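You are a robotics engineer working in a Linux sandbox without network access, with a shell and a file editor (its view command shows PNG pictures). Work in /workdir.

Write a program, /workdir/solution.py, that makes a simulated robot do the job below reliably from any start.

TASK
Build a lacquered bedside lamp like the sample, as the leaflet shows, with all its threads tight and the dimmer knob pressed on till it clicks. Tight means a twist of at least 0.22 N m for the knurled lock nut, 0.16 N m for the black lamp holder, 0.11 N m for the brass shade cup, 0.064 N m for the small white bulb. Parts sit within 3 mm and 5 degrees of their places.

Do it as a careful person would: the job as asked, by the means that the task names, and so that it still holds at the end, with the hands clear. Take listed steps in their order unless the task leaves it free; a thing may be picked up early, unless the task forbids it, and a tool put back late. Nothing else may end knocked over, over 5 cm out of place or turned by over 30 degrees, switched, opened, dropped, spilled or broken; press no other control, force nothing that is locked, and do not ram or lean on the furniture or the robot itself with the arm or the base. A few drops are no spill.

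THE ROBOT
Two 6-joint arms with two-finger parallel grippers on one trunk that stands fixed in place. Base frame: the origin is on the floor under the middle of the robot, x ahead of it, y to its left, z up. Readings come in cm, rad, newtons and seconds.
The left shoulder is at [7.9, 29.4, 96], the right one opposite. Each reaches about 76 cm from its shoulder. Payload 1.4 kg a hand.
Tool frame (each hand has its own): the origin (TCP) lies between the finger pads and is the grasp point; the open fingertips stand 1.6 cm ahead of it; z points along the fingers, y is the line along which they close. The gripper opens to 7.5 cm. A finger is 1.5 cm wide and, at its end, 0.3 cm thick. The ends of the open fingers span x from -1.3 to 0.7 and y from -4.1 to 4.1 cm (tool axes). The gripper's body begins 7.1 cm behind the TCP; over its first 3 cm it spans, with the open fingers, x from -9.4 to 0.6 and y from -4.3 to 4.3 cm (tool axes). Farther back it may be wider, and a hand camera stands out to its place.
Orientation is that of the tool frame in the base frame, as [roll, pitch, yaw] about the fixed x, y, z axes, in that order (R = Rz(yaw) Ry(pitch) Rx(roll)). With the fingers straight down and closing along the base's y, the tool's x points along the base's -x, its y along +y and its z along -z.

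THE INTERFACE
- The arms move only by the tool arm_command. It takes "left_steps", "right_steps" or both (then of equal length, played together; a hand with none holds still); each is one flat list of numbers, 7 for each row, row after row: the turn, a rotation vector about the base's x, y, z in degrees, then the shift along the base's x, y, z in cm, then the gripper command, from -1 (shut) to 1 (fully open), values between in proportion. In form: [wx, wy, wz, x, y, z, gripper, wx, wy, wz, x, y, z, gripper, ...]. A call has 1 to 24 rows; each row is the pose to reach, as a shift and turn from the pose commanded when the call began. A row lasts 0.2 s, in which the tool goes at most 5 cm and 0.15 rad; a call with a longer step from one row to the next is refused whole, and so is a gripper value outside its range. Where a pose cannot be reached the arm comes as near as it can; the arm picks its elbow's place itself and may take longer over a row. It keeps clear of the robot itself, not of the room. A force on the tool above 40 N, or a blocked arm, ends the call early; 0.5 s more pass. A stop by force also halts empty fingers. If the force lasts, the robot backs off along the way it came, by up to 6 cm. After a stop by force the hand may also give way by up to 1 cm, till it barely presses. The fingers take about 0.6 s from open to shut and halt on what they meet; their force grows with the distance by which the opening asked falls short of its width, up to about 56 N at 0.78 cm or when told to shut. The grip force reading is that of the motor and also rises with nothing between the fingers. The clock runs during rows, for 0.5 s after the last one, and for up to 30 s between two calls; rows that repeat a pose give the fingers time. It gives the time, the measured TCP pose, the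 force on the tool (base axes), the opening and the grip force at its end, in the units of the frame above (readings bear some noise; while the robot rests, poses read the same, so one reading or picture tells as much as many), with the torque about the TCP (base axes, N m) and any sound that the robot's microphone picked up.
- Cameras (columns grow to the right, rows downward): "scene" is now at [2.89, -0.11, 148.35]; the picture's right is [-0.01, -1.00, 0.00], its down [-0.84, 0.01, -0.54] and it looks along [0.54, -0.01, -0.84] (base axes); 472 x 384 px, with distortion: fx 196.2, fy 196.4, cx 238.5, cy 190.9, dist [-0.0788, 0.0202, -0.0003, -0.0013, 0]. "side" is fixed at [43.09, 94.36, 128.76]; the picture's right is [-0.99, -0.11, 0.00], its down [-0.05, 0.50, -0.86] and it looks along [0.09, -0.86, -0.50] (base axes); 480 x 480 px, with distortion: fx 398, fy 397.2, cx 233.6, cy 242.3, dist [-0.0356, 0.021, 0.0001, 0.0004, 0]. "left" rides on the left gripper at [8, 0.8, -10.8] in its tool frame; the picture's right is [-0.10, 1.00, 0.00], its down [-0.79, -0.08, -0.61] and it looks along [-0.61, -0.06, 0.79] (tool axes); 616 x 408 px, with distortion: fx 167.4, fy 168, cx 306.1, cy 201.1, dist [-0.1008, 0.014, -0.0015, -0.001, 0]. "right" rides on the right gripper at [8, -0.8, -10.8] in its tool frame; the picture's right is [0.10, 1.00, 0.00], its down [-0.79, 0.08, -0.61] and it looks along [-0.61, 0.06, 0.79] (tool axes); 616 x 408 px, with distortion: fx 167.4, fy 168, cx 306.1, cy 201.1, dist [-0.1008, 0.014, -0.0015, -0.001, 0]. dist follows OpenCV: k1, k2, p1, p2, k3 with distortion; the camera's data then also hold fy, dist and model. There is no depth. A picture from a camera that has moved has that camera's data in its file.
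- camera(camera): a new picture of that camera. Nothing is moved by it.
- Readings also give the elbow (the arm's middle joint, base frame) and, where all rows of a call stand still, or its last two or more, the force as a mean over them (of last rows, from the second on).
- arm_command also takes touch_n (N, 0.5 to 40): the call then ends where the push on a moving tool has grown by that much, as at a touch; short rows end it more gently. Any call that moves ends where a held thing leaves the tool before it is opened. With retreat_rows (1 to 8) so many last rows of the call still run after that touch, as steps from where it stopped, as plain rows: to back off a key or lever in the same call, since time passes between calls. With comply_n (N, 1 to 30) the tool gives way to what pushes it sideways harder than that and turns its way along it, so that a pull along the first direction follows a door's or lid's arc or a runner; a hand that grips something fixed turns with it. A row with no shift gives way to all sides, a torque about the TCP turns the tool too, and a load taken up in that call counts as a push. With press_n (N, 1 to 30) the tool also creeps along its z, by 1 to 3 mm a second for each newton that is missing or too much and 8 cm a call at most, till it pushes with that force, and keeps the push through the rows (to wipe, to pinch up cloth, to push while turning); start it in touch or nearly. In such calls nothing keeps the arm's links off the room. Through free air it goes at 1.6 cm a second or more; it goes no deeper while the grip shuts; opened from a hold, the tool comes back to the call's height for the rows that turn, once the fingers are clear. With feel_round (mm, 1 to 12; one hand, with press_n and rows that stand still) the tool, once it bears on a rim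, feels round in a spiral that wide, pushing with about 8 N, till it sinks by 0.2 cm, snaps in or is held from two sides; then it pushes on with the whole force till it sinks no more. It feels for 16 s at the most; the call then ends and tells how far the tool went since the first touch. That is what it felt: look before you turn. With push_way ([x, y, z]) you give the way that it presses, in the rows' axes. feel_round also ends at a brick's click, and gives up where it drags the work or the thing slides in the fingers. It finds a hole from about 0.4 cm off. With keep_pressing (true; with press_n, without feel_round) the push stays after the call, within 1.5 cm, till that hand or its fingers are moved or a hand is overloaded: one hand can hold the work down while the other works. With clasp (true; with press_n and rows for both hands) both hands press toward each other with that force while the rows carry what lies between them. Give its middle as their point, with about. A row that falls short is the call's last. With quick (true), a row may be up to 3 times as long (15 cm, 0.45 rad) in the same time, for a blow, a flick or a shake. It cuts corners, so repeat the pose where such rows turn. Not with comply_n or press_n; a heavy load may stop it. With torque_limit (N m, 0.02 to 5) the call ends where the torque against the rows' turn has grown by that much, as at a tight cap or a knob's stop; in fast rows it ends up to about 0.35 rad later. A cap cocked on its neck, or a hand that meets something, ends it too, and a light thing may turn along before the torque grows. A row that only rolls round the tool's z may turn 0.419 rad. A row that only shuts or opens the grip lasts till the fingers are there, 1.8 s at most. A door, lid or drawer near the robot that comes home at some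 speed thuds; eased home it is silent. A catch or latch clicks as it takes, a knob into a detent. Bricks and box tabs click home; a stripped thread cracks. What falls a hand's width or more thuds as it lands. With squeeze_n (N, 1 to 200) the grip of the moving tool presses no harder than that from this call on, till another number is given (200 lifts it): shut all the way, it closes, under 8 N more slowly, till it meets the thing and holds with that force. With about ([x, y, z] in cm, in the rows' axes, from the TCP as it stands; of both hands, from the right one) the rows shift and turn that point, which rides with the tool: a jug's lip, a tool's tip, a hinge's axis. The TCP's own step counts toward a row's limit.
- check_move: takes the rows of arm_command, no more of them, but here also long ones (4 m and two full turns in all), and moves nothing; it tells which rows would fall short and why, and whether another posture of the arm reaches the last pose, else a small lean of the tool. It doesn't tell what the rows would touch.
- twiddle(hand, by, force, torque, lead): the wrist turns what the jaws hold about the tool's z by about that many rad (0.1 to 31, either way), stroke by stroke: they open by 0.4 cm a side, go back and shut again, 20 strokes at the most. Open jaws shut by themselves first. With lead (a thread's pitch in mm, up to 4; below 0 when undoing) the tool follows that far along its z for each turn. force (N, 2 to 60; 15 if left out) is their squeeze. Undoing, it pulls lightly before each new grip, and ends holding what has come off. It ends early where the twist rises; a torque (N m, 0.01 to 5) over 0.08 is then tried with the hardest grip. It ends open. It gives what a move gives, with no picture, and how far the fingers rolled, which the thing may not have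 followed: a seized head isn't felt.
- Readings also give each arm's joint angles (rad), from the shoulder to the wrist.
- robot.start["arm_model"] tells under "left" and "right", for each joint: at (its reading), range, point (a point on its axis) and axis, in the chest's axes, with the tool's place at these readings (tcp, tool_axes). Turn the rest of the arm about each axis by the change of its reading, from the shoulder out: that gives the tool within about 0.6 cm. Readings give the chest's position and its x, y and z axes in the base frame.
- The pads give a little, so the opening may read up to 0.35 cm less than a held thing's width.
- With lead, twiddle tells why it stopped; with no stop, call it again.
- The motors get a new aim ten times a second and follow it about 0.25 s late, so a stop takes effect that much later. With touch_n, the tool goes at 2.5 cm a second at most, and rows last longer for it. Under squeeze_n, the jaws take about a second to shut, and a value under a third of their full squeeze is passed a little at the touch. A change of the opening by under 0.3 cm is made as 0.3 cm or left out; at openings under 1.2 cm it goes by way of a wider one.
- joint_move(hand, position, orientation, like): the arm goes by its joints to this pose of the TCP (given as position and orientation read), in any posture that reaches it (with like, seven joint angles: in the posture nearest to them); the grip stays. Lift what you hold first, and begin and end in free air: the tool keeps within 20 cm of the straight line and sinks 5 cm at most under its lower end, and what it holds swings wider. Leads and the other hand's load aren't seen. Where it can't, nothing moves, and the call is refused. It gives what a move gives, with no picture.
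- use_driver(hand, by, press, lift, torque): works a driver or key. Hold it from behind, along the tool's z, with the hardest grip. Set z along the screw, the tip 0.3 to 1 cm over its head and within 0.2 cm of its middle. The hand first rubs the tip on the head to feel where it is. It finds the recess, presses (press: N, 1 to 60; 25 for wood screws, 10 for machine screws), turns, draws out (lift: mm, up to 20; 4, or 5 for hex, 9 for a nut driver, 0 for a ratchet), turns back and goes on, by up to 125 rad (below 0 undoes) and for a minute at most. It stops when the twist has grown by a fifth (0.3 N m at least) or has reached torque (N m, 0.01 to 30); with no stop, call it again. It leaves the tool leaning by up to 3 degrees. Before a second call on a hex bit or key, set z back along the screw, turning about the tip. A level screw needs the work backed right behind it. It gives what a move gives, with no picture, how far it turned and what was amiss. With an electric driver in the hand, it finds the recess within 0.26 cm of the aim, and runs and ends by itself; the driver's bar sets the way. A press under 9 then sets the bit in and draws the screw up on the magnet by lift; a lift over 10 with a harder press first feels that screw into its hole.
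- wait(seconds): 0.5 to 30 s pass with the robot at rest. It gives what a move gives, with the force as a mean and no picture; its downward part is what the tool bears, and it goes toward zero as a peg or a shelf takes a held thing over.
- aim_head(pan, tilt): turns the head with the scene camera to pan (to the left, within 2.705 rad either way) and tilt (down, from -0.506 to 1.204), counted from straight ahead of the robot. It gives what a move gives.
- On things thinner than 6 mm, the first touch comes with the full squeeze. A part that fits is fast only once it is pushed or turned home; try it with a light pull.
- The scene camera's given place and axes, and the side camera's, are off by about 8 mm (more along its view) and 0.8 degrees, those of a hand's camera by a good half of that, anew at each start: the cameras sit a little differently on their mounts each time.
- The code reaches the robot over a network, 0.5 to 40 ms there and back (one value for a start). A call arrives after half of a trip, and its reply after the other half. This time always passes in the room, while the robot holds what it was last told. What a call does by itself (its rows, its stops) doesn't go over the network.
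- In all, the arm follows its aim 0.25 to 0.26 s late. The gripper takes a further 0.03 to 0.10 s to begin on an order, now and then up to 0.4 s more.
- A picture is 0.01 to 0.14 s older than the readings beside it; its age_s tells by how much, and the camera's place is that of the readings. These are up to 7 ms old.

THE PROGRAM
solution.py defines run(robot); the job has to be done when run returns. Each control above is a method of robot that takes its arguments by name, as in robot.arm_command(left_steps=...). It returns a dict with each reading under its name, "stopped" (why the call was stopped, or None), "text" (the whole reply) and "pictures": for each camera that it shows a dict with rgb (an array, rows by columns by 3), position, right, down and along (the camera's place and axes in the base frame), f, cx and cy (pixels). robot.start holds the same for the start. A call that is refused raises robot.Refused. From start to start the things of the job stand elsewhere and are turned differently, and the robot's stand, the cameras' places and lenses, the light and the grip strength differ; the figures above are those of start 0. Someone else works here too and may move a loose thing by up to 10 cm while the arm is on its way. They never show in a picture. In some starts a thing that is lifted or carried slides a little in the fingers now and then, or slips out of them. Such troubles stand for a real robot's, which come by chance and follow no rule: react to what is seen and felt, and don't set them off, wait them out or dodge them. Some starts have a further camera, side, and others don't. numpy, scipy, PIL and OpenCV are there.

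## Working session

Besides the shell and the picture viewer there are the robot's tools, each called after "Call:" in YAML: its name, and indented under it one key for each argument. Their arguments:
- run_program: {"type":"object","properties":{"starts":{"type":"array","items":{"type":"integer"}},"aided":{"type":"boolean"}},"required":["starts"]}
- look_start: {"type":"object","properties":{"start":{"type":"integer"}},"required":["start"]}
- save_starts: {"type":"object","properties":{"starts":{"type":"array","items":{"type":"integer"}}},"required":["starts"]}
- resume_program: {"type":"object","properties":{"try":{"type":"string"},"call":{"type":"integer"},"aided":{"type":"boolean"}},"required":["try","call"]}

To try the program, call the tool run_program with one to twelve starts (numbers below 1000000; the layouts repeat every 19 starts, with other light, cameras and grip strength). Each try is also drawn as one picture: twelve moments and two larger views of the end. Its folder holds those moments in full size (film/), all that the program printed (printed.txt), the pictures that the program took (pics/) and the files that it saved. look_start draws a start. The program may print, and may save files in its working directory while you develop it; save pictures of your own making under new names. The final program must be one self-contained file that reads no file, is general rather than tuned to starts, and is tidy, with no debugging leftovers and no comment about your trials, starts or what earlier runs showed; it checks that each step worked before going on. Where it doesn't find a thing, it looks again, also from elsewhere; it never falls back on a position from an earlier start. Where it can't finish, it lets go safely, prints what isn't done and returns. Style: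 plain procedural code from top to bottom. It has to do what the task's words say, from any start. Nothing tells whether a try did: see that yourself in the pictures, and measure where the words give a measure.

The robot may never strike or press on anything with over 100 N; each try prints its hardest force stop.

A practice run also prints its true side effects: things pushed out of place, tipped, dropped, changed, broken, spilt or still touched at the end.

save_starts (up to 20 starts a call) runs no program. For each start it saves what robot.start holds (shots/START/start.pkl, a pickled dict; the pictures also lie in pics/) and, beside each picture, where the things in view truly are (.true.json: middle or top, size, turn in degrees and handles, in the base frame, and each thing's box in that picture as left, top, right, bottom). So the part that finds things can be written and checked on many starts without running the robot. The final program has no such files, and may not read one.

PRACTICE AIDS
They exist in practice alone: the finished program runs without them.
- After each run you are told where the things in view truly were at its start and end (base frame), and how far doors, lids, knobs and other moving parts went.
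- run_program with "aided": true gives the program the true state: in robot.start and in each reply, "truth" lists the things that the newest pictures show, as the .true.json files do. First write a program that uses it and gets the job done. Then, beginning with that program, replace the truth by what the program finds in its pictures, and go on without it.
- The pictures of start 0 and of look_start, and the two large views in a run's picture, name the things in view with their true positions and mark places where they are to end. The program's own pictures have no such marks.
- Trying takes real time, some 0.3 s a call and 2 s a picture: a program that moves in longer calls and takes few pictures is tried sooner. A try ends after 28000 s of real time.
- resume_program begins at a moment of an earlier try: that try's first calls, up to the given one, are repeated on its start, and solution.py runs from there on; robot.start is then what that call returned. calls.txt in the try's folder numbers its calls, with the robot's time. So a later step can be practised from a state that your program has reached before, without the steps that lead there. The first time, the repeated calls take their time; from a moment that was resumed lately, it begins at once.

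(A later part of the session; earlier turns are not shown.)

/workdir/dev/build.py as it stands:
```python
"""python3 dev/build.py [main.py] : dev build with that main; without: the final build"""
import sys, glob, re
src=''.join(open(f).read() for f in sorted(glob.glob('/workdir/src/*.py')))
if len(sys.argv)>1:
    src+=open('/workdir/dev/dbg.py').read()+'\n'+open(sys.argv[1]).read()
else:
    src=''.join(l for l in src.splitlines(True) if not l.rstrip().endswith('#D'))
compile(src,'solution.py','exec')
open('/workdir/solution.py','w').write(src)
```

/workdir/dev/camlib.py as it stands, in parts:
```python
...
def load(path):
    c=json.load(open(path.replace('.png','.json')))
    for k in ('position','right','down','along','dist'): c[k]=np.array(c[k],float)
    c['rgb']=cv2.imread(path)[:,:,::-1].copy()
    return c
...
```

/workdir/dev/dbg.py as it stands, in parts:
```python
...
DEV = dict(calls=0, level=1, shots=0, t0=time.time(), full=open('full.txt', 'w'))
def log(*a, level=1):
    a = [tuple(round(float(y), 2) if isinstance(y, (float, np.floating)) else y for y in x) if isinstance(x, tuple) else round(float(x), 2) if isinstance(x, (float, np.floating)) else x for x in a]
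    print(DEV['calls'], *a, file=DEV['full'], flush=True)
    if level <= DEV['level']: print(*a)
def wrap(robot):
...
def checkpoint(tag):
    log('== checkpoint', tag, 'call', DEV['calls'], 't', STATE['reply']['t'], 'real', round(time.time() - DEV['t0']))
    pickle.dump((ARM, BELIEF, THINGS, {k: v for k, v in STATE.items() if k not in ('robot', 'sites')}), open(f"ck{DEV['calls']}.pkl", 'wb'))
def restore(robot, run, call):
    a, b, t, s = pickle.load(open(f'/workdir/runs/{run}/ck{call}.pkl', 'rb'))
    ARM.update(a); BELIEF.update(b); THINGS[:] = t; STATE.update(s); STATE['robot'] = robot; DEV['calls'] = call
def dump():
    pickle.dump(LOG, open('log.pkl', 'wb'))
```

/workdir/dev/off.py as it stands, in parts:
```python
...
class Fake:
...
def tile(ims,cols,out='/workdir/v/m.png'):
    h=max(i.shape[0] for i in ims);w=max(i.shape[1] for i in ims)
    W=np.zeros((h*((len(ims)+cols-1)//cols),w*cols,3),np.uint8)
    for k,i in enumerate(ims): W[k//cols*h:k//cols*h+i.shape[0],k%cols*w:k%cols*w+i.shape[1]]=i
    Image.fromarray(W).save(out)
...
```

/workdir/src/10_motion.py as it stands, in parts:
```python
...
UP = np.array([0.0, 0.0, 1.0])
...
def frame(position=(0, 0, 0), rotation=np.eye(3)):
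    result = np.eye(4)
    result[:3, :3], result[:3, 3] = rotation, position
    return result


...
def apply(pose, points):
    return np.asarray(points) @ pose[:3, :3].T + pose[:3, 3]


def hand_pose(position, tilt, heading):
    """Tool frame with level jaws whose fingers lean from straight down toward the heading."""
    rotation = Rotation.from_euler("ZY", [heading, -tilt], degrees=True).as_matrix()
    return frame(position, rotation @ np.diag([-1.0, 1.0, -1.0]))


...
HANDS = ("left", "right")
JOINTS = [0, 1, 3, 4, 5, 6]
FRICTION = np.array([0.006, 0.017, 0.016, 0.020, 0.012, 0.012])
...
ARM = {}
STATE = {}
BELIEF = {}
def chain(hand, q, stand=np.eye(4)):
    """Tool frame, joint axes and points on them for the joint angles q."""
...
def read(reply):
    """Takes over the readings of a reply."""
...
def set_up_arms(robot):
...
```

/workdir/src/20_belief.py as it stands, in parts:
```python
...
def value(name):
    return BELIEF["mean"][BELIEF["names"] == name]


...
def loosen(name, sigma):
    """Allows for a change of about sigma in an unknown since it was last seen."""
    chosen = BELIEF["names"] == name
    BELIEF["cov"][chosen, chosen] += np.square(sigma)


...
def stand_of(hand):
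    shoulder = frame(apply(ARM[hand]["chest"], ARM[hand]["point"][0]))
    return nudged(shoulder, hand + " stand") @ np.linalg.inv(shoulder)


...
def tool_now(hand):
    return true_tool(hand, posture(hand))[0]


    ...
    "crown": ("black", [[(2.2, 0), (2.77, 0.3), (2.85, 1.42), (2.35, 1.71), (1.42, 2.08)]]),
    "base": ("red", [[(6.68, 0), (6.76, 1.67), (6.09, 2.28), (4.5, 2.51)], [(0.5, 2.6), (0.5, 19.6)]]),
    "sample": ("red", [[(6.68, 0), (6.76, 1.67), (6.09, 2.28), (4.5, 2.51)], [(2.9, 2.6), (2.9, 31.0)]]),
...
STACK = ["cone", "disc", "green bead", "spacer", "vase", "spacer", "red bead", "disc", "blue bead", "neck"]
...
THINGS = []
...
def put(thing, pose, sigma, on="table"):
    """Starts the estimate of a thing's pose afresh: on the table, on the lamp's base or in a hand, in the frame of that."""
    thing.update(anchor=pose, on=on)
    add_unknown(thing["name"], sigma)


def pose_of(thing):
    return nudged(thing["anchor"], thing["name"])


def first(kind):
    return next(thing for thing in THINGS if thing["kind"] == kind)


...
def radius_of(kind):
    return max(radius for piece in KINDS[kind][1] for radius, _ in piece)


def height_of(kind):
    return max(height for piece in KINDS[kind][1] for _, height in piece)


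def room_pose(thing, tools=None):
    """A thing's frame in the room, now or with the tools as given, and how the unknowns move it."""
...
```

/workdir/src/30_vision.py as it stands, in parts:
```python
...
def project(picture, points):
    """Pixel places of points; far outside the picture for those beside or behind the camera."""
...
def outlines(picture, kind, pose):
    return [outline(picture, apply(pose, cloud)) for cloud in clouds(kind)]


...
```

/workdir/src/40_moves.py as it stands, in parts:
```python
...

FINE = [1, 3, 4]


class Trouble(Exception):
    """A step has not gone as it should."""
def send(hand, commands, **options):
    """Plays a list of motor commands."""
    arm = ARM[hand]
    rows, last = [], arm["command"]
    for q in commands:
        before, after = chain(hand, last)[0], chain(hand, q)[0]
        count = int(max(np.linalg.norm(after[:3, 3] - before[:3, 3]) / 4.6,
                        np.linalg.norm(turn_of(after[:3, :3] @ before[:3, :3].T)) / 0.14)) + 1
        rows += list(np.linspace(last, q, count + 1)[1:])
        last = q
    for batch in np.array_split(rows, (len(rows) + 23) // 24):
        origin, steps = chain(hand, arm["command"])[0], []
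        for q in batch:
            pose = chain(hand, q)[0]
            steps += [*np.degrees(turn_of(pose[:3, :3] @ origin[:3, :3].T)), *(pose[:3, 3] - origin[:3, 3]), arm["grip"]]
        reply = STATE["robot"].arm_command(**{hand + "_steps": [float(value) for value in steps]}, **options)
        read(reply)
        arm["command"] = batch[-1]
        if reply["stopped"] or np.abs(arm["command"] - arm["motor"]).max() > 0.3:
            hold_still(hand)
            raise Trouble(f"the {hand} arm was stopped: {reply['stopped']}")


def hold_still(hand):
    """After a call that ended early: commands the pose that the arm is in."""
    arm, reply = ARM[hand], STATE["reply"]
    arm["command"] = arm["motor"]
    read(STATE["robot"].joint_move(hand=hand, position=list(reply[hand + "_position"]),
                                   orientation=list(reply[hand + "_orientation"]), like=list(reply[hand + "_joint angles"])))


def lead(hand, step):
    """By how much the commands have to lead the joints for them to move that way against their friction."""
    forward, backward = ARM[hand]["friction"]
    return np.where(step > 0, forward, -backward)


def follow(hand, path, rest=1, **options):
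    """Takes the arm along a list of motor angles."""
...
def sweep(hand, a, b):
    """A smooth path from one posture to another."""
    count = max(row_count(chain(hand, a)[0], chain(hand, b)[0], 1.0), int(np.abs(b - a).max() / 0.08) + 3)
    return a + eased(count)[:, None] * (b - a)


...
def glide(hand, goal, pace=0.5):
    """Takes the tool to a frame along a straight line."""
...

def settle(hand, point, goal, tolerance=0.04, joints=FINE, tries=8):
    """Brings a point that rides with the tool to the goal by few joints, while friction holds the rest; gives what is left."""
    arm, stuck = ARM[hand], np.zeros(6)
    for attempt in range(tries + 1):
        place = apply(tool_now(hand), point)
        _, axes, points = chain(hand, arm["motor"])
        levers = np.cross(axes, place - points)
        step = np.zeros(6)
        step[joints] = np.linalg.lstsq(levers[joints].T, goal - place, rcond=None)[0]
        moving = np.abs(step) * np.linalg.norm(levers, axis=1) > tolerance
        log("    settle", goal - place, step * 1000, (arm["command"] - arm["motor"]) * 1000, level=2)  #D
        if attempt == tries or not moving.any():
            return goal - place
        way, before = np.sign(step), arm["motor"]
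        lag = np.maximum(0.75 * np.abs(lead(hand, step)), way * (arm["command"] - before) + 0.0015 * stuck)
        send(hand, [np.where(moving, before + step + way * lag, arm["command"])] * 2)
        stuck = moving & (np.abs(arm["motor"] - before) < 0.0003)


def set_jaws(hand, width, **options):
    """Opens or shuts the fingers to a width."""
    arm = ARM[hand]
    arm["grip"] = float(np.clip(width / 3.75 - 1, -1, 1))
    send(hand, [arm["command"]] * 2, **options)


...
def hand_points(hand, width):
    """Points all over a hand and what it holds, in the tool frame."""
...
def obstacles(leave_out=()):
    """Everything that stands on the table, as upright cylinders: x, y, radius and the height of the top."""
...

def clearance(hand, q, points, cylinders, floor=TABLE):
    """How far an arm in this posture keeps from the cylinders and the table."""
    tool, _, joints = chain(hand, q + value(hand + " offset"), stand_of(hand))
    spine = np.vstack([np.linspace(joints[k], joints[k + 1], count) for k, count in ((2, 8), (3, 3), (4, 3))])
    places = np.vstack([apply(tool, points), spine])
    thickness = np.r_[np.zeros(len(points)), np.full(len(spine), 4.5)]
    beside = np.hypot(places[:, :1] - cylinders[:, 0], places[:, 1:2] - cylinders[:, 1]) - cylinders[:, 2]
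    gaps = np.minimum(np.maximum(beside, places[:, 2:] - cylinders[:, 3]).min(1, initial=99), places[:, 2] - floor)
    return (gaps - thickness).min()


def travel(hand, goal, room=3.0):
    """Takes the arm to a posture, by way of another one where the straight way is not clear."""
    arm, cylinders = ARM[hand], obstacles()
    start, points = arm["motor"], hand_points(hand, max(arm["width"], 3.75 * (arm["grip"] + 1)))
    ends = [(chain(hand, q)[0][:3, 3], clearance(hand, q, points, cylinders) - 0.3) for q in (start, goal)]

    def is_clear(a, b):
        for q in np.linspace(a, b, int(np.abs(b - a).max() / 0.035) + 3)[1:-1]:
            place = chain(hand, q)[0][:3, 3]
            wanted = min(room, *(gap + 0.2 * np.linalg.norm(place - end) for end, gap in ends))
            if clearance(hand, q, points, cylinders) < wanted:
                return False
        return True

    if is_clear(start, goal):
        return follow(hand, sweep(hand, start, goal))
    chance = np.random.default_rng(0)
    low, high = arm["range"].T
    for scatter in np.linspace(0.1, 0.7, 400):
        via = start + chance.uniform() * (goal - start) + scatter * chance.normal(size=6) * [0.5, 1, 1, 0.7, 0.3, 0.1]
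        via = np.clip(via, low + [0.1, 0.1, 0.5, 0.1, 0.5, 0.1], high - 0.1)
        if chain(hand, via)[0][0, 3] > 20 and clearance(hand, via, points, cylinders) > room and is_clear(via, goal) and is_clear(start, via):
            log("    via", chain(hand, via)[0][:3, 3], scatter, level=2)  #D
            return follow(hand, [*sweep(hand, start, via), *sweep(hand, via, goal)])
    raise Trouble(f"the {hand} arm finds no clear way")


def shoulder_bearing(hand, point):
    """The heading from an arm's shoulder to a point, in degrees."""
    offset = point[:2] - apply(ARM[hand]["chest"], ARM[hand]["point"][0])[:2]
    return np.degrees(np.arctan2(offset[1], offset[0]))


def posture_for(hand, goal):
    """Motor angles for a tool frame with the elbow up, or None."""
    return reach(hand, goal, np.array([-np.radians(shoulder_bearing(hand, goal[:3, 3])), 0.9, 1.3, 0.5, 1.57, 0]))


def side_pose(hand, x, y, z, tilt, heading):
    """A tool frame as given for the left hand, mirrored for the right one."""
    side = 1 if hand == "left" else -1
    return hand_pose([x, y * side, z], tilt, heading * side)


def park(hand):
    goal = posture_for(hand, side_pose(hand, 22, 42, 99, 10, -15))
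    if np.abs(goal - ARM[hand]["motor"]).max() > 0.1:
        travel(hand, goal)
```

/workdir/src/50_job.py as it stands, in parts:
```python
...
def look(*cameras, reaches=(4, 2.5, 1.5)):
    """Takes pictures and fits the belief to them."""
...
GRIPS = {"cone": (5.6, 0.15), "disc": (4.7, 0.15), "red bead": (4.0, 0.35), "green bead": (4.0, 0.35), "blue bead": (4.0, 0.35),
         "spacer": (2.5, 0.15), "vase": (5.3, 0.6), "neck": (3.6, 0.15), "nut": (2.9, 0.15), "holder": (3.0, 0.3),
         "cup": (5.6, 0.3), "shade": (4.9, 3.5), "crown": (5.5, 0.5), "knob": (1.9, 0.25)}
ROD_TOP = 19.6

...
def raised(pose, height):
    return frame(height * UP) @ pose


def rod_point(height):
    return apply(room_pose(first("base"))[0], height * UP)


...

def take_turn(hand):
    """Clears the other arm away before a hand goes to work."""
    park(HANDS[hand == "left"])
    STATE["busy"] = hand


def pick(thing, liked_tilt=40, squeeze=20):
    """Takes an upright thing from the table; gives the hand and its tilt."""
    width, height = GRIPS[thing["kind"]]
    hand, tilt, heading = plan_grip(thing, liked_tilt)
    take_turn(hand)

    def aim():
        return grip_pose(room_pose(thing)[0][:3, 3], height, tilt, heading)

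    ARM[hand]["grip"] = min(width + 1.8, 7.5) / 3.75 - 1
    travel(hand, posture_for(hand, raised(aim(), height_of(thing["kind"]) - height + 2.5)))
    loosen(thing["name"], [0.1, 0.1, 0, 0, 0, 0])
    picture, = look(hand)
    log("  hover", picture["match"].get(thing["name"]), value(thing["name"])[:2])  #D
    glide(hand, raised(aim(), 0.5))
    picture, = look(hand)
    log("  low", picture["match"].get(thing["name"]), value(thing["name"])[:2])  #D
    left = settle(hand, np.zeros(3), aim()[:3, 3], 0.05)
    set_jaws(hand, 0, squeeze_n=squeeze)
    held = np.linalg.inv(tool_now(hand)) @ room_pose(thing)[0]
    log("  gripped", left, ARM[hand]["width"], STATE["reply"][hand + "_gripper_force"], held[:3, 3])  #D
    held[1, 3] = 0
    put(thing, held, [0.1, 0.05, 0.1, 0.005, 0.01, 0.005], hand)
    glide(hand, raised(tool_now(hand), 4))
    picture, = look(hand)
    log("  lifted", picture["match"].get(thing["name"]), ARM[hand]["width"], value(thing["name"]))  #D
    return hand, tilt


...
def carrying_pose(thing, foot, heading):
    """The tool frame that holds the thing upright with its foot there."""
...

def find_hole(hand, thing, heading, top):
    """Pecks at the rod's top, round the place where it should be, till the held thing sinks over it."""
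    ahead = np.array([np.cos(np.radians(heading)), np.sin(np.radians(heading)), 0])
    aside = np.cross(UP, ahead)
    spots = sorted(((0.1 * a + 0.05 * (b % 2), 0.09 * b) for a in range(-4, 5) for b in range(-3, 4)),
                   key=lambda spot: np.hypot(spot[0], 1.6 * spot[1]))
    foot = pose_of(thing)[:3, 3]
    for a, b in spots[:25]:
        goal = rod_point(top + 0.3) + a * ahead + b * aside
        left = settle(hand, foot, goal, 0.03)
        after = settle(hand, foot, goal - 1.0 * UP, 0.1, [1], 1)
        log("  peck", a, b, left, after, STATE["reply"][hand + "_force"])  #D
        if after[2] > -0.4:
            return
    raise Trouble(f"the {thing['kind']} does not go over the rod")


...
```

View /workdir/v/m.png

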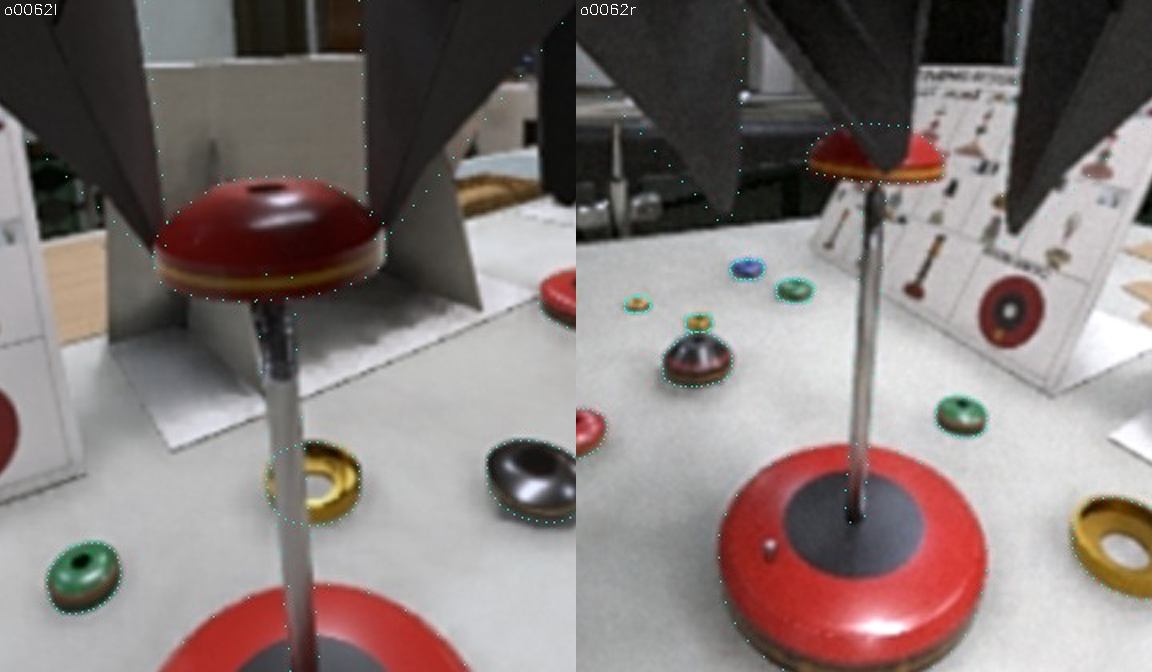

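```bash
cd /workdir && cat > /tmp/t2.py <<'E'
exec(open('/workdir/dev/off.py').read())
r=Fake(); r.start=pickle.load(open('/workdir/shots/0/start.pkl','rb')); set_up_arms(r)
L=pickle.load(open('runs/012_start0/log.pkl','rb'))
for c,name,kw,rep,cmd in L[3:24]:
    if name!='arm_command': continue
    read(rep); q=np.array(rep['left_joint angles'])[JOINTS]
    P=chain('left',q)[0]
    print(c,q,((ARM['left']['motor']-q)*1000).round(1),(np.array(rep['left_position'])-P[:3,3]).round(2),rep['right_position'],rep['right_orientation'],rep['right_joint angles'][3:5])
E
python3 /tmp/t2.py
```

```text
63 [ 0.461  0.627  1.201  0.628  1.567 -0.005] [-0.1 -0.3 -0.4 -0.6  1.5  1.3] [0.03 0.01 0.04] [49.21, -1.84, 96.47] [-3.129, 0.768, -2.201] [1.452, 0.503]
64 [ 0.461  0.625  1.201  0.627  1.569 -0.005] [-0.2  1.2  0.3  0.1  0.4  1.3] [-0.    0.01 -0.08] [49.22, -1.81, 96.49] [-3.129, 0.768, -2.201] [1.45, 0.503]
65 [ 0.461  0.625  1.203  0.623  1.574 -0.003] [ 0.4  0.4  0.3 -1.1  1.1 -1.1] [ 0.02 -0.   -0.02] [49.23, -1.8, 96.52] [-3.129, 0.768, -2.201] [1.45, 0.503]
66 [ 0.463  0.627  1.201  0.627  1.576 -0.003] [-0.3 -0.5 -0.  -0.8  0.4 -0.8] [0.03 0.01 0.04] [49.24, -1.78, 96.53] [-3.129, 0.77, -2.199] [1.45, 0.503]
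67 [ 0.461  0.627  1.201  0.634  1.574 -0.003] [ 0.1  0.4 -1.7 -0.1  0.6 -0.6] [ 0.04 -0.01  0.04] [49.25, -1.76, 96.55] [-3.129, 0.77, -2.199] [1.449, 0.503]
68 [ 0.461  0.627  1.201  0.627  1.569 -0.005] [ 0.3  0.1 -1.4 -0.   2.8  1.7] [0.04 0.   0.05] [49.26, -1.73, 96.53] [-3.128, 0.77, -2.199] [1.449, 0.503]
69 [ 0.461  0.627  1.201  0.625  1.571 -0.003] [ 0.8 -0.8  0.6 -1.1  1.1  0. ] [-0.   -0.03  0.03] [49.27, -1.71, 96.55] [-3.128, 0.771, -2.199] [1.447, 0.503]
70 [ 0.461  0.627  1.203  0.623  1.567 -0.003] [ 0.7 -0.8 -1.4 -0.2  2.  -0. ] [ 0.03 -0.02  0.09] [49.27, -1.69, 96.56] [-3.128, 0.771, -2.199] [1.447, 0.503]
71 [ 0.461  0.627  1.201  0.627  1.571 -0.003] [ 0.5 -1.7  1.9 -1.5  0.9 -0.2] [-0.01 -0.01  0.04] [49.28, -1.68, 96.57] [-3.128, 0.772, -2.197] [1.447, 0.503]
72 [ 0.461  0.627  1.201  0.625  1.569 -0.003] [ 0.4  0.8 -2.8  1.7 -0.5 -1.8] [ 0.01 -0.03  0.04] [49.31, -1.67, 96.6] [-3.128, 0.772, -2.197] [1.445, 0.503]
73 [ 0.461  0.627  1.203  0.625  1.574 -0.003] [ 0.7 -0.  -2.  -0.4  1.  -0. ] [ 0.04 -0.04  0.08] [49.32, -1.66, 96.61] [-3.128, 0.772, -2.197] [1.445, 0.503]
74 [ 0.461  0.627  1.203  0.618  1.569 -0.003] [-0.5 -2.1  1.2 -2.4  0.2 -0.9] [0.04 0.02 0.1 ] [49.32, -1.64, 96.62] [-3.128, 0.773, -2.197] [1.445, 0.503]
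75 [ 0.461  0.625  1.203  0.62   1.571 -0.003] [-0.3  1.1 -0.7  0.2  0.3 -0.8] [ 0.02  0.02 -0.04] [49.33, -1.63, 96.63] [-3.128, 0.773, -2.197] [1.445, 0.501]
76 [ 0.459  0.627  1.203  0.632  1.567 -0.003] [ 0.6 -1.5  1.1 -3.   0.2 -0.9] [ 0.02 -0.04  0.07] [49.34, -1.62, 96.64] [-3.128, 0.773, -2.197] [1.443, 0.501]
77 [ 0.461  0.627  1.203  0.627  1.573 -0.005] [-0.4 -1.9  1.  -2.5  0.3  1.1] [0.04 0.   0.09] [49.31, -1.59, 96.65] [-3.128, 0.773, -2.197] [1.443, 0.501]
78 [ 0.461  0.627  1.203  0.621  1.569 -0.003] [-0.3 -0.1 -2.   1.8  0.4 -0.8] [0.02 0.02 0.06] [49.32, -1.58, 96.65] [-3.128, 0.773, -2.197] [1.443, 0.501]
79 [ 0.459  0.627  1.203  0.625  1.569 -0.003] [ 0.1 -0.6  0.1 -0.8 -0.  -1.3] [ 0.01 -0.01  0.04] [49.32, -1.57, 96.66] [-3.127, 0.775, -2.198] [1.443, 0.501]
80 [ 0.461  0.627  1.203  0.625  1.574 -0.005] [-0.8 -0.6 -0.2 -1.5  0.1  0.8] [0.05 0.02 0.06] [49.33, -1.55, 96.67] [-3.128, 0.775, -2.195] [1.442, 0.501]
81 [ 0.461  0.627  1.201  0.632  1.573 -0.003] [ 0.7  0.4 -0.5  0.7  1.  -0.1] [-0.01 -0.02 -0.01] [49.33, -1.55, 96.67] [-3.126, 0.775, -2.195] [1.442, 0.501]
82 [ 0.461  0.627  1.203  0.628  1.573 -0.003] [-0.1 -0.7 -0.9  1.2 -0.2 -1.5] [-0.    0.01  0.05] [49.34, -1.54, 96.68] [-3.126, 0.775, -2.195] [1.442, 0.501]
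83 [ 0.461  0.627  1.203  0.63   1.576 -0.003] [-0.5 -1.1  0.1 -1.4 -1.7 -1. ] [ 0.03 -0.01  0.07] [49.35, -1.54, 96.69] [-3.126, 0.775, -2.195] [1.442, 0.501]
```

```bash
cd /workdir && cat > dev/m2.py <<'E'
def run(robot):
    robot = wrap(robot); DEV['save'] = True
    restore(robot, '010_start0', 31)
    hand='right'
    def view(P,back,up,tilt,swing,side=0):
        hd=shoulder_bearing(hand,P)+swing
        a=np.array([np.cos(np.radians(hd)),np.sin(np.radians(hd)),0])
        q=posture_for(hand, hand_pose(P-back*a+up*UP+side*np.cross(UP,a),tilt,hd))
        if q is None: log('unreachable',P); return
        travel(hand, q, 1.5); look(hand)
    top=rod_point(ROD_TOP)
    view(top,-4.5,3.0,55,0)
    view(top,0,-3.0,45,0)
    view(rod_point(2.5),6,4,45,0)
    for k in ('knob','nut','holder','cup','crown'):
        P=room_pose(first(k))[0][:3,3]
        view(P,-3 if k in('knob','nut','holder') else 0,height_of(k)+2.5,20 if k in('knob','nut','holder') else 44,0)
    view(room_pose(first('bulb'))[0][:3,3],-5,4,5,0)
    view(room_pose(first('shade'))[0][:3,3],0,11,25,0)
    dump()
E
python3 dev/build.py dev/m2.py
```

```text
(no output)
```

Call:
resume_program:
  try: "010_start0"
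  call: 31

```text
start 0: the program ran to its end; ended at 91 s after 22 calls; force stops 0; side effects: none; picture: runs/013_start0/film.png
truly, at the start (base frame, cm): red cone middle [37.6, 9.6, 74.9], turned 43.0 degrees; yellow disc middle [44.5, 44.5, 74.4], turned -46.0 degrees; green bead middle [68.5, 36.2, 74.9], turned -47.0 degrees; brass spacer middle [56.9, 34.2, 74.4], turned 66.0 degrees; black vase middle [54.0, 25.7, 75.6], turned -28.0 degrees; brass spacer middle [52.7, 41.0, 74.4], turned 56.0 degrees; red bead middle [44.0, 21.2, 74.9], turned -10.0 degrees; yellow disc middle [40.2, 31.5, 74.4], turned -21.0 degrees; blue bead middle [66.5, 44.6, 74.9], turned -105.0 degrees; green neck middle [68.5, 10.5, 74.7], turned 16.0 degrees; amber lamp shade middle [55.9, -27.6, 77.9], turned -107.0 degrees; black shade crown middle [59.2, -13.8, 75.0], turned 63.0 degrees; knurled lock nut middle [43.4, -3.7, 74.4], turned 81.0 degrees; black lamp holder middle [52.7, -37.5, 75.7], turned 28.0 degrees; brass shade cup middle [67.4, -3.2, 74.7], turned -7.0 degrees; small white bulb middle [44.3, -37.1, 75.3], turned -118.0 degrees
truly, at the end (base frame, cm): red cone middle [37.6, 9.6, 74.9], turned 43.0 degrees; yellow disc middle [44.5, 44.5, 74.4], turned -46.0 degrees; green bead middle [68.5, 36.2, 74.9], turned -47.0 degrees; brass spacer middle [56.9, 34.2, 74.4], turned 66.0 degrees; black vase middle [54.0, 25.7, 75.6], turned -28.0 degrees; brass spacer middle [52.7, 41.0, 74.4], turned 56.0 degrees; red bead middle [44.0, 21.2, 74.9], turned -10.0 degrees; yellow disc middle [40.2, 31.5, 74.4], turned -21.0 degrees; blue bead middle [66.5, 44.6, 74.9], turned -105.0 degrees; green neck middle [68.5, 10.5, 74.7],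 turned 16.0 degrees; amber lamp shade middle [55.9, -27.6, 77.9], turned -107.0 degrees; black shade crown middle [59.2, -13.8, 75.0], turned 63.0 degrees; knurled lock nut middle [43.4, -3.7, 74.4], turned 81.0 degrees; black lamp holder middle [52.7, -37.5, 75.7], turned 28.0 degrees; brass shade cup middle [67.4, -3.2, 74.7], turned -7.0 degrees; small white bulb middle [44.3, -37.1, 75.3], turned -118.0 degrees
```

```bash
cd /workdir && cat >> dev/off.py <<'E'
def load_state(f):
    """loads pNNNN.pkl: returns pictures, restores the state"""
    pics,a,b,t,s=pickle.load(open(f,'rb'))
    ARM.clear();ARM.update(a);BELIEF.update(b);THINGS[:]=t;STATE.update(s)
    for p in pics: p['colours']=p['rgb'].astype(np.float32)/ARM.get(p['camera'],STATE)['white']
    return pics
def rect(p,P,half=2.5,n=300,marks=(),gain=190,grid=False):
    """upright view of the plane through P facing the camera; marks: list of 3D point arrays"""
    C=p['pose'][:3,3];d=P-C;D=np.linalg.norm(d);d=d/D
    r=np.cross(d,[0,0,1]);r/=np.linalg.norm(r);u=np.cross(d,r)
    g=np.linspace(-half,half,n);X,Y=np.meshgrid(g,g)
    uv=project(p,P+X[...,None]*r+Y[...,None]*u).astype(np.float32)
    im=(cv2.remap(p['colours'],uv[...,0],uv[...,1],cv2.INTER_CUBIC)*gain).clip(0,255).astype(np.uint8)
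    for M in marks:
        M=np.atleast_2d(M);V=(M-C)*(D/((M-C)@d))[:,None]+C-P
        for x,y in zip(V@r,V@u): cv2.circle(im,(int(round((x/half+1)*(n-1)/2)),int(round((y/half+1)*(n-1)/2))),1,(0,255,255),-1)
    return im
def marks_of(p,t):
    return [l[0] for l in outlines(p,t['kind'],room_pose(t,p['tools'])[0]) if l]
def log(*a,level=1): print(*a)
E
cat > /tmp/t3.py <<'E'
exec(open('/workdir/dev/off.py').read())
F=sorted(glob.glob('runs/013_start0/p0*.pkl'));ims=[]
for f,k in zip(F,['top','top','base','knob','nut','holder','cup','crown','bulb','shade']):
    p=load_state(f)[0]
    if k=='top':
        P=rod_point(18.6); ims.append(rect(p,P,2,marks=[rod_point(h)+o*np.cross(UP,(P-p['pose'][:3,3]))/np.linalg.norm((P-p['pose'][:3,3])[:2]) for h in (17.1,17.6,18.1,18.6,19.1,19.6) for o in (-.5,.5)]))
    elif k=='base': ims.append(rect(p,rod_point(2.5),7.5))
    else:
        t=first(k); ims.append(rect(p,apply(room_pose(t)[0],UP*height_of(k)/2),max(radius_of(k),height_of(k)/2)+1,marks=marks_of(p,t)))
tile(ims,4)
E
python3 /tmp/t3.py
```

```text
(no output)
```

View /workdir/v/m.png

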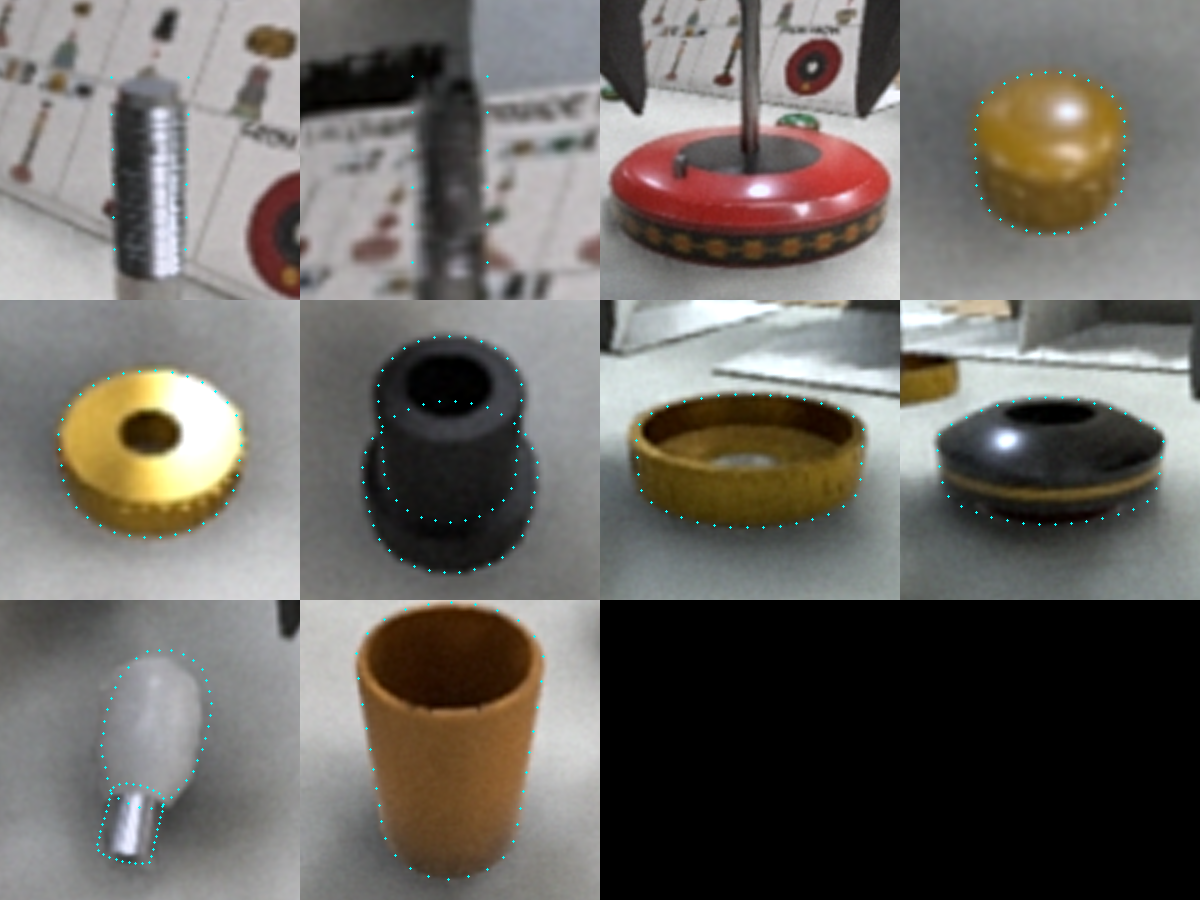

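```bash
cd /workdir && python3 - <<'E'
m=open('src/40_moves.py').read()
i=m.index('def settle(');j=m.index('def set_jaws(')
m=m[:i]+'''def relax(hand):
    """Commands the posture that the arm is in, so that friction holds it and it does not creep."""
    send(hand, [ARM[hand]["motor"]])


def settle(hand, point, goal, across, upright, tries=14):
    """Brings a point that rides with the tool near enough to the goal, with as few joints as will do.

    Joints jump when they break loose, so for a small step a joint backs off and comes again. Friction holds the others."""
    arm, scale = ARM[hand], 1 / np.array([across, across, upright])
    for _ in range(tries):
        place = apply(tool_now(hand), point)
        error = (goal - place) * scale
        log("    settle", goal - place, (arm["command"] - arm["motor"]) * 1000, level=2)  #D
        if max(np.hypot(*error[:2]), abs(error[2])) < 1:
            return True
        _, axes, points = chain(hand, arm["motor"])
        levers = np.cross(axes, place - points) * scale
        for joints in ([3], [4], [3, 4], [1], [1, 3], [1, 4], [1, 3, 4]):
            step = np.zeros(6)
            step[joints] = np.linalg.lstsq(levers[joints].T, error, rcond=None)[0]
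            if np.linalg.norm(error - step @ levers) < 0.7:
                break
        moving, small = step != 0, (step != 0) & (np.abs(step) < 0.5 * FRICTION)
        way, target = np.where(small, 1, np.sign(step)), arm["motor"] + step
        command = target + moving * lead(hand, way)
        back = np.where(small, target + 1.9 * lead(hand, -way), arm["motor"])
        send(hand, [back, back] * int(small.any()) + [(back + 3 * command) / 4, command, command])
        lag = np.clip(way * (command - arm["motor"]), 0.5 * FRICTION, 1.8 * FRICTION)
        for k in joints:
            arm["friction"][int(way[k] < 0), k] += 0.3 * (lag[k] - arm["friction"][int(way[k] < 0), k])
    return False


def sink(hand, depth):
    """Lowers the tool by the shoulder alone, which bears only lightly on whatever is in the way."""
    arm = ARM[hand]
    tool, axes, points = chain(hand, arm["motor"])
    step = -depth / np.cross(axes[1], tool[:3, 3] - points[1])[2] * np.eye(6)[1]
    command = arm["motor"] + lead(hand, step) * np.eye(6)[1]
    send(hand, [command + share * step for share in (0, 0.4, 0.8, 1, 1)])


'''+m[j:]
m=m.replace('''FINE = [1, 3, 4]


''','')
m=m.replace('''            hold_still(hand)
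            raise Trouble(f"the {hand} arm was stopped: {reply['stopped']}")''','''            hold_still(hand)
            raise Trouble(f"the {hand} arm was stopped: {reply['stopped']}")''')
m=m.replace('''    arm["grip"] = float(np.clip(width / 3.75 - 1, -1, 1))
    send(hand, [arm["command"]] * 2, **options)''','''    arm["grip"] = float(np.clip(width / 3.75 - 1, -1, 1))
    send(hand, [arm["motor"]] * 2, **options)''')
m=m.replace('''def clearance(''','''def arm_cylinders(hand):
    """Upright cylinders that hold an arm."""
    tool, _, joints = chain(hand, ARM[hand]["motor"] + value(hand + " offset"), stand_of(hand))
    places = np.vstack([apply(tool, [[0, 0, -2], [-3, 0, -7], [6, 0, -12]]), np.linspace(joints[1], joints[3], 8), joints[4:]])
    return np.c_[places[:, :2], np.full(len(places), 6.0), np.full(len(places), 150.0)]


def other(hand):
    return HANDS[hand == "left"]


def clearance(''')
i=m.index('def travel(');j=m.index('def shoulder_bearing(')
m=m[:i]+'''def find_way(hand, goal, room):
    """Postures from the present one to the goal with a clear way between them, or None."""
    arm, cylinders = ARM[hand], np.vstack([obstacles(), arm_cylinders(other(hand))])
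    start, points = arm["motor"], hand_points(hand, max(arm["width"], 3.75 * (arm["grip"] + 1)))
    ends = [(chain(hand, q)[0][:3, 3], clearance(hand, q, points, cylinders) - 0.3) for q in (start, goal)]

    def is_clear(a, b):
        for q in np.linspace(a, b, int(np.abs(b - a).max() / 0.035) + 3)[1:-1]:
            place = chain(hand, q)[0][:3, 3]
            if clearance(hand, q, points, cylinders) < min(room, *(gap + 0.2 * np.linalg.norm(place - end) for end, gap in ends)):
                return False
        return True

    if is_clear(start, goal):
        return [start, goal]
    chance, (low, high) = np.random.default_rng(0), arm["range"].T
    scatter = chance.uniform(0.1, 0.7, (600, 1)) * chance.normal(size=(600, 6)) * [0.5, 1, 1, 0.7, 0.3, 0.1]
    vias = np.clip(start + chance.uniform(size=(600, 1)) * (goal - start) + scatter, low + [0.1, 0.1, 0.5, 0.1, 0.5, 0.1], high - 0.1)
    for via in sorted(vias, key=lambda q: np.linalg.norm(q - start) + np.linalg.norm(q - goal)):
        if chain(hand, via)[0][0, 3] > 20 and clearance(hand, via, points, cylinders) > room and is_clear(via, goal) and is_clear(start, via):
            log("    via", chain(hand, via)[0][:3, 3], level=2)  #D
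            return [start, via, goal]
    return None


def travel(hand, goal, room=3.0):
    """Takes the arm to a posture along a clear way; the other arm makes room where it has to."""
    if goal is None:
        raise Trouble(f"the {hand} arm cannot reach its place")
    if clearance(hand, goal, hand_points(hand, 7.5), arm_cylinders(other(hand))) < 1:
        park(other(hand))
    way = find_way(hand, goal, room)
    if way is None and not is_parked(other(hand)):
        park(other(hand))
        way = find_way(hand, goal, room)
    way = way or find_way(hand, goal, 1.0)
    if way is None:
        raise Trouble(f"the {hand} arm finds no clear way")
    follow(hand, [q for a, b in zip(way, way[1:]) for q in sweep(hand, a, b)])


'''+m[j:]
i=m.index('def park(')
m=m[:i]+'''def parking_posture(hand):
    return posture_for(hand, side_pose(hand, 22, 42, 99, 10, -15))


def is_parked(hand):
    return np.abs(parking_posture(hand) - ARM[hand]["motor"]).max() < 0.15


def park(hand):
    if not is_parked(hand):
        travel(hand, parking_posture(hand))
'''
open('src/40_moves.py','w').write(m)

s=open('src/50_job.py').read()
s=s.replace('ROD_TOP = 19.6','ROD_TOP = 19.5')
i=s.index('def take_turn(');j=s.index('def pick(')
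s=s[:i]+s[j:]
s=s.replace('    take_turn(hand)\n','    STATE["busy"] = hand\n')
s=s.replace('left = settle(hand, np.zeros(3), aim()[:3, 3], 0.05)','left = settle(hand, np.zeros(3), aim()[:3, 3], 0.15, 0.08)')
i=s.index('def find_hole(')
s=s[:i]+'''def level_way(heading):
    return np.array([np.cos(np.radians(heading)), np.sin(np.radians(heading)), 0])


def watch(hand, height):
    """Brings a hand to where its camera sees both the lamp's base and that height over it, from its own side."""
    point = rod_point(height)
    for back, swing in ((10, 15), (12, 15), (14, 0), (18, 0)):
        heading = shoulder_bearing(hand, point) + (swing if hand == "right" else -swing)
        goal = posture_for(hand, hand_pose(point - back * level_way(heading) + 1.5 * UP, 40, heading))
        if goal is not None:
            break
    if goal is None or np.abs(goal - ARM[hand]["motor"]).max() > 0.08:
        ARM[hand]["grip"] = 1.0
        travel(hand, goal)
        relax(hand)


def line_up(hand, thing, height, offset):
    """Brings the held thing's axis over the lamp's, just above that height, by the pictures of both hands."""
    for _ in range(3):
        relax(hand)
        loosen(thing["name"], [0.05, 0.03, 0.05, 0, 0.003, 0])
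        loosen(first("base")["name"], [0.03, 0.03, 0, 0, 0, 0])
        pictures = look(*HANDS)
        foot, goal = pose_of(thing)[:3, 3], rod_point(height + 0.7) + offset
        miss = np.linalg.norm((goal - room_pose(thing)[0][:3, 3])[:2])
        log("  over", *[p["match"].get(t["name"]) for p in pictures for t in (thing, first("base"))], value(thing["name"]), rod_point(0), miss)  #D
        if settle(hand, foot, goal, 0.05, 0.35) and miss < 0.4:
            return


def set_over(hand, thing, height, depth):
    """Lines the held thing up and lowers it till its foot is that deep under the height; tries round about if it is held up."""
    for attempt in range(9):
        line_up(hand, thing, height, 0.09 * np.sqrt(attempt) * level_way(137.5 * attempt))
        for _ in range(2):
            sink(hand, room_pose(thing)[0][2, 3] - rod_point(height - depth - 0.4)[2])
            sunk = rod_point(height) - room_pose(thing)[0][:3, 3]
            log("  sunk", sunk, (ARM[hand]["command"] - ARM[hand]["motor"])[1] * 1000)  #D
            if sunk[2] > depth:
                return
        sink(hand, -0.7 - sunk[2])
    raise Trouble(f"the {thing['kind']} does not go into its place")


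def carry_over(hand, thing, height):
    """Carries the held thing to just above that height on the lamp's axis, and has the other hand watch."""
    heading = shoulder_bearing(hand, rod_point(0))
    travel(hand, posture_for(hand, carrying_pose(thing, rod_point(height + 2.0), heading)))
    glide(hand, carrying_pose(thing, rod_point(height + 0.7), heading))
    watch(other(hand), min(height, ROD_TOP + 3))


def thread_on(hand, tilt, thing, level):
    """Slips the held thing over the rod and lets it go as near to its level as the fingers allow."""
    carry_over(hand, thing, ROD_TOP)
    set_over(hand, thing, ROD_TOP, 0.4)
    lowest = max(level + 0.15, ROD_TOP - (7.1 / np.cos(np.radians(tilt)) - 1.5))
    glide(hand, raised(tool_now(hand), rod_point(lowest)[2] - room_pose(thing)[0][2, 3]), 0.35)
    set_jaws(hand, min(GRIPS[thing["kind"]][0] + 1.5, 7.5))
    put(thing, frame(level * UP), [0.04, 0.04, 0.15, 0, 0, 0], "base")
    glide(hand, tool_now(hand) @ frame([0, 0, -6]))
    loosen(first("base")["name"], [0.05, 0.05, 0, 0, 0, 0])
    picture, = look(other(hand))
    log("  placed", picture["match"].get(thing["name"]), value(thing["name"])[:3], rod_point(0))  #D


def build_stack():
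    level = 2.5
    for thing in THINGS[:len(STACK)]:
        if thing["on"] != "base":
            hand, tilt = pick(thing)
            thread_on(hand, tilt, thing, level)
            checkpoint(thing["name"])  #D
        level += THICKNESS[thing["kind"]]


THICKNESS = {"cone": 1.8, "disc": 0.85, "green bead": 1.8, "red bead": 1.8, "blue bead": 1.8, "spacer": 0.8, "vase": 3.2, "neck": 1.4}
'''
open('src/50_job.py','w').write(s)
b=open('src/20_belief.py').read().replace('(0.5, 19.6)','(0.5, 19.5)')
open('src/20_belief.py','w').write(b)
E
cat > dev/m2.py <<'E'
def run(robot):
    robot = wrap(robot); DEV['save'] = True; DEV['level']=0
    restore(robot, '010_start0', 31)
    try:
        build_stack()
    finally:
        dump()
E
python3 dev/build.py dev/m2.py
```

```text
(no output)
```

Call:
resume_program:
  try: "010_start0"
  call: 31

```text
start 0: the program crashed; ended at 87 s after 22 calls; force stops 0; side effects: ll cone is still touched; picture: runs/014_start0/film.png
truly, at the start (base frame, cm): red cone middle [37.6, 9.6, 74.9], turned 43.0 degrees; yellow disc middle [44.5, 44.5, 74.4], turned -46.0 degrees; green bead middle [68.5, 36.2, 74.9], turned -47.0 degrees; brass spacer middle [56.9, 34.2, 74.4], turned 66.0 degrees; black vase middle [54.0, 25.7, 75.6], turned -28.0 degrees; brass spacer middle [52.7, 41.0, 74.4], turned 56.0 degrees; red bead middle [44.0, 21.2, 74.9], turned -10.0 degrees; yellow disc middle [40.2, 31.5, 74.4], turned -21.0 degrees; blue bead middle [66.5, 44.6, 74.9], turned -105.0 degrees; green neck middle [68.5, 10.5, 74.7], turned 16.0 degrees; amber lamp shade middle [55.9, -27.6, 77.9], turned -107.0 degrees; black shade crown middle [59.2, -13.8, 75.0], turned 63.0 degrees; knurled lock nut middle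 [43.4, -3.7, 74.4], turned 81.0 degrees; black lamp holder middle [52.7, -37.5, 75.7], turned 28.0 degrees; brass shade cup middle [67.4, -3.2, 74.7], turned -7.0 degrees; small white bulb middle [44.3, -37.1, 75.3], turned -118.0 degrees
truly, at the end (base frame, cm): red cone middle [32.0, 26.0, 112.3], turned 22.0 degrees; yellow disc middle [44.5, 44.5, 74.4], turned -46.0 degrees; green bead middle [68.5, 36.2, 74.9], turned -47.0 degrees; brass spacer middle [56.9, 34.2, 74.4], turned 66.0 degrees; black vase middle [54.0, 25.7, 75.6], turned -28.0 degrees; brass spacer middle [52.7, 41.0, 74.4], turned 56.0 degrees; red bead middle [44.0, 21.2, 74.9], turned -10.0 degrees; yellow disc middle [40.2, 31.5, 74.4], turned -21.0 degrees; blue bead middle [66.5, 44.6, 74.9], turned -105.0 degrees; green neck middle [68.5, 10.5, 74.7], turned 16.0 degrees; amber lamp shade middle [55.9, -27.6, 77.9], turned -107.0 degrees; black shade crown middle [59.2, -13.8, 75.0], turned 63.0 degrees; knurled lock nut middle [43.4, -3.7, 74.4], turned 81.0 degrees; black lamp holder middle [52.7, -37.5, 75.7], turned 28.0 degrees; brass shade cup middle [67.4, -3.2, 74.7], turned -7.0 degrees; small white bulb middle [44.3, -37.1, 75.3], turned -118.0 degrees
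Traceback (most recent call last):
  File "solution.py", line 1196, in run
    build_stack()
    ~~~~~~~~~~~^^
  File "solution.py", line 1140, in build_stack
    thread_on(hand, tilt, thing, level)
    ~~~~~~~~~^^^^^^^^^^^^^^^^^^^^^^^^^^
  File "solution.py", line 1124, in thread_on
    set_over(hand, thing, ROD_TOP, 0.4)
    ~~~~~~~~^^^^^^^^^^^^^^^^^^^^^^^^^^^
  File "solution.py", line 1102, in set_over
    line_up(hand, thing, height, 0.09 * np.sqrt(attempt) * level_way(137.5 * attempt))
    ~~~~~~~^^^^^^^^^^^^^^^^^^^^^^^^^^^^^^^^^^^^^^^^^^^^^^^^^^^^^^^^^^^^^^^^^^^^^^^^^^^
  File "solution.py", line 1095, in line_up
    if settle(hand, foot, goal, 0.05, 0.35) and miss < 0.4:
       ~~~~~~^^^^^^^^^^^^^^^^^^^^^^^^^^^^^^
  File "solution.py", line 798, in settle
    send(hand, [back, back] * int(small.any()) + [(back + 3 * command) / 4, command, command])
    ~~~~^^^^^^^^^^^^^^^^^^^^^^^^^^^^^^^^^^^^^^^^^^^^^^^^^^^^^^^^^^^^^^^^^^^^^^^^^^^^^^^^^^^^^^
  File "solution.py", line 706, in send
    raise Trouble(f"the {hand} arm was stopped: {reply['stopped']}")
<run_path>.Trouble: the left arm was stopped: None
```

```bash
cd /workdir && cut -c1-220 runs/014_start0/full.txt | head -100
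```

```text
31   plan cone 0 (0.4, 'left', 41, -33.34)
33   hover (0.8, 36) [0.01 0.02]
35   low (0.75, 36) [-0.    0.02]
35     settle [ 0.17 -0.29 -0.44] [  7.65  16.11  10.57 -20.8   13.68  13.  ]
36     settle [ 0.3  -0.33  0.23] [  1.31  17.39  -2.22 -36.21 -17.29  -1.3 ]
37     settle [ 0.3  -0.3   0.21] [  1.15   0.38  -1.   -42.4  -20.36   0.1 ]
38     settle [-0.29  0.04 -0.22] [ -1.51   1.05  -0.32 -14.93  -3.3    0.08]
39     settle [ 0.11 -0.04  0.03] [  0.72  -0.53   0.51  14.65 -11.12   0.77]
40   gripped True 6.26 0.0 [0.72 0.06 1.7 ]
42   lifted (0.54, 21) 5.44 [-0.05  0.01  0.01  0.    0.   -0.  ]
42     via [ 49.18   1.88 100.09]
44     via [ 56.92  16.86 103.69]
51   over (0.58, 27) (0.84, 9) None (0.84, 35) [-0.09  0.02  0.03 -0.    0.    0.  ] [54.86  4.4  74.  ] 50.21
51     settle [ 33.36 -37.52  -2.86] [-0.37 -0.86  0.59  0.13 -1.33  1.59]
52    >> 52 arm_command ['left hand out of reach, approached as far as the arm can: row 11 (row 11: joint 5 at its end (1 is at the shoulder); short by 0.9 cm and 0.052 rad)']
```

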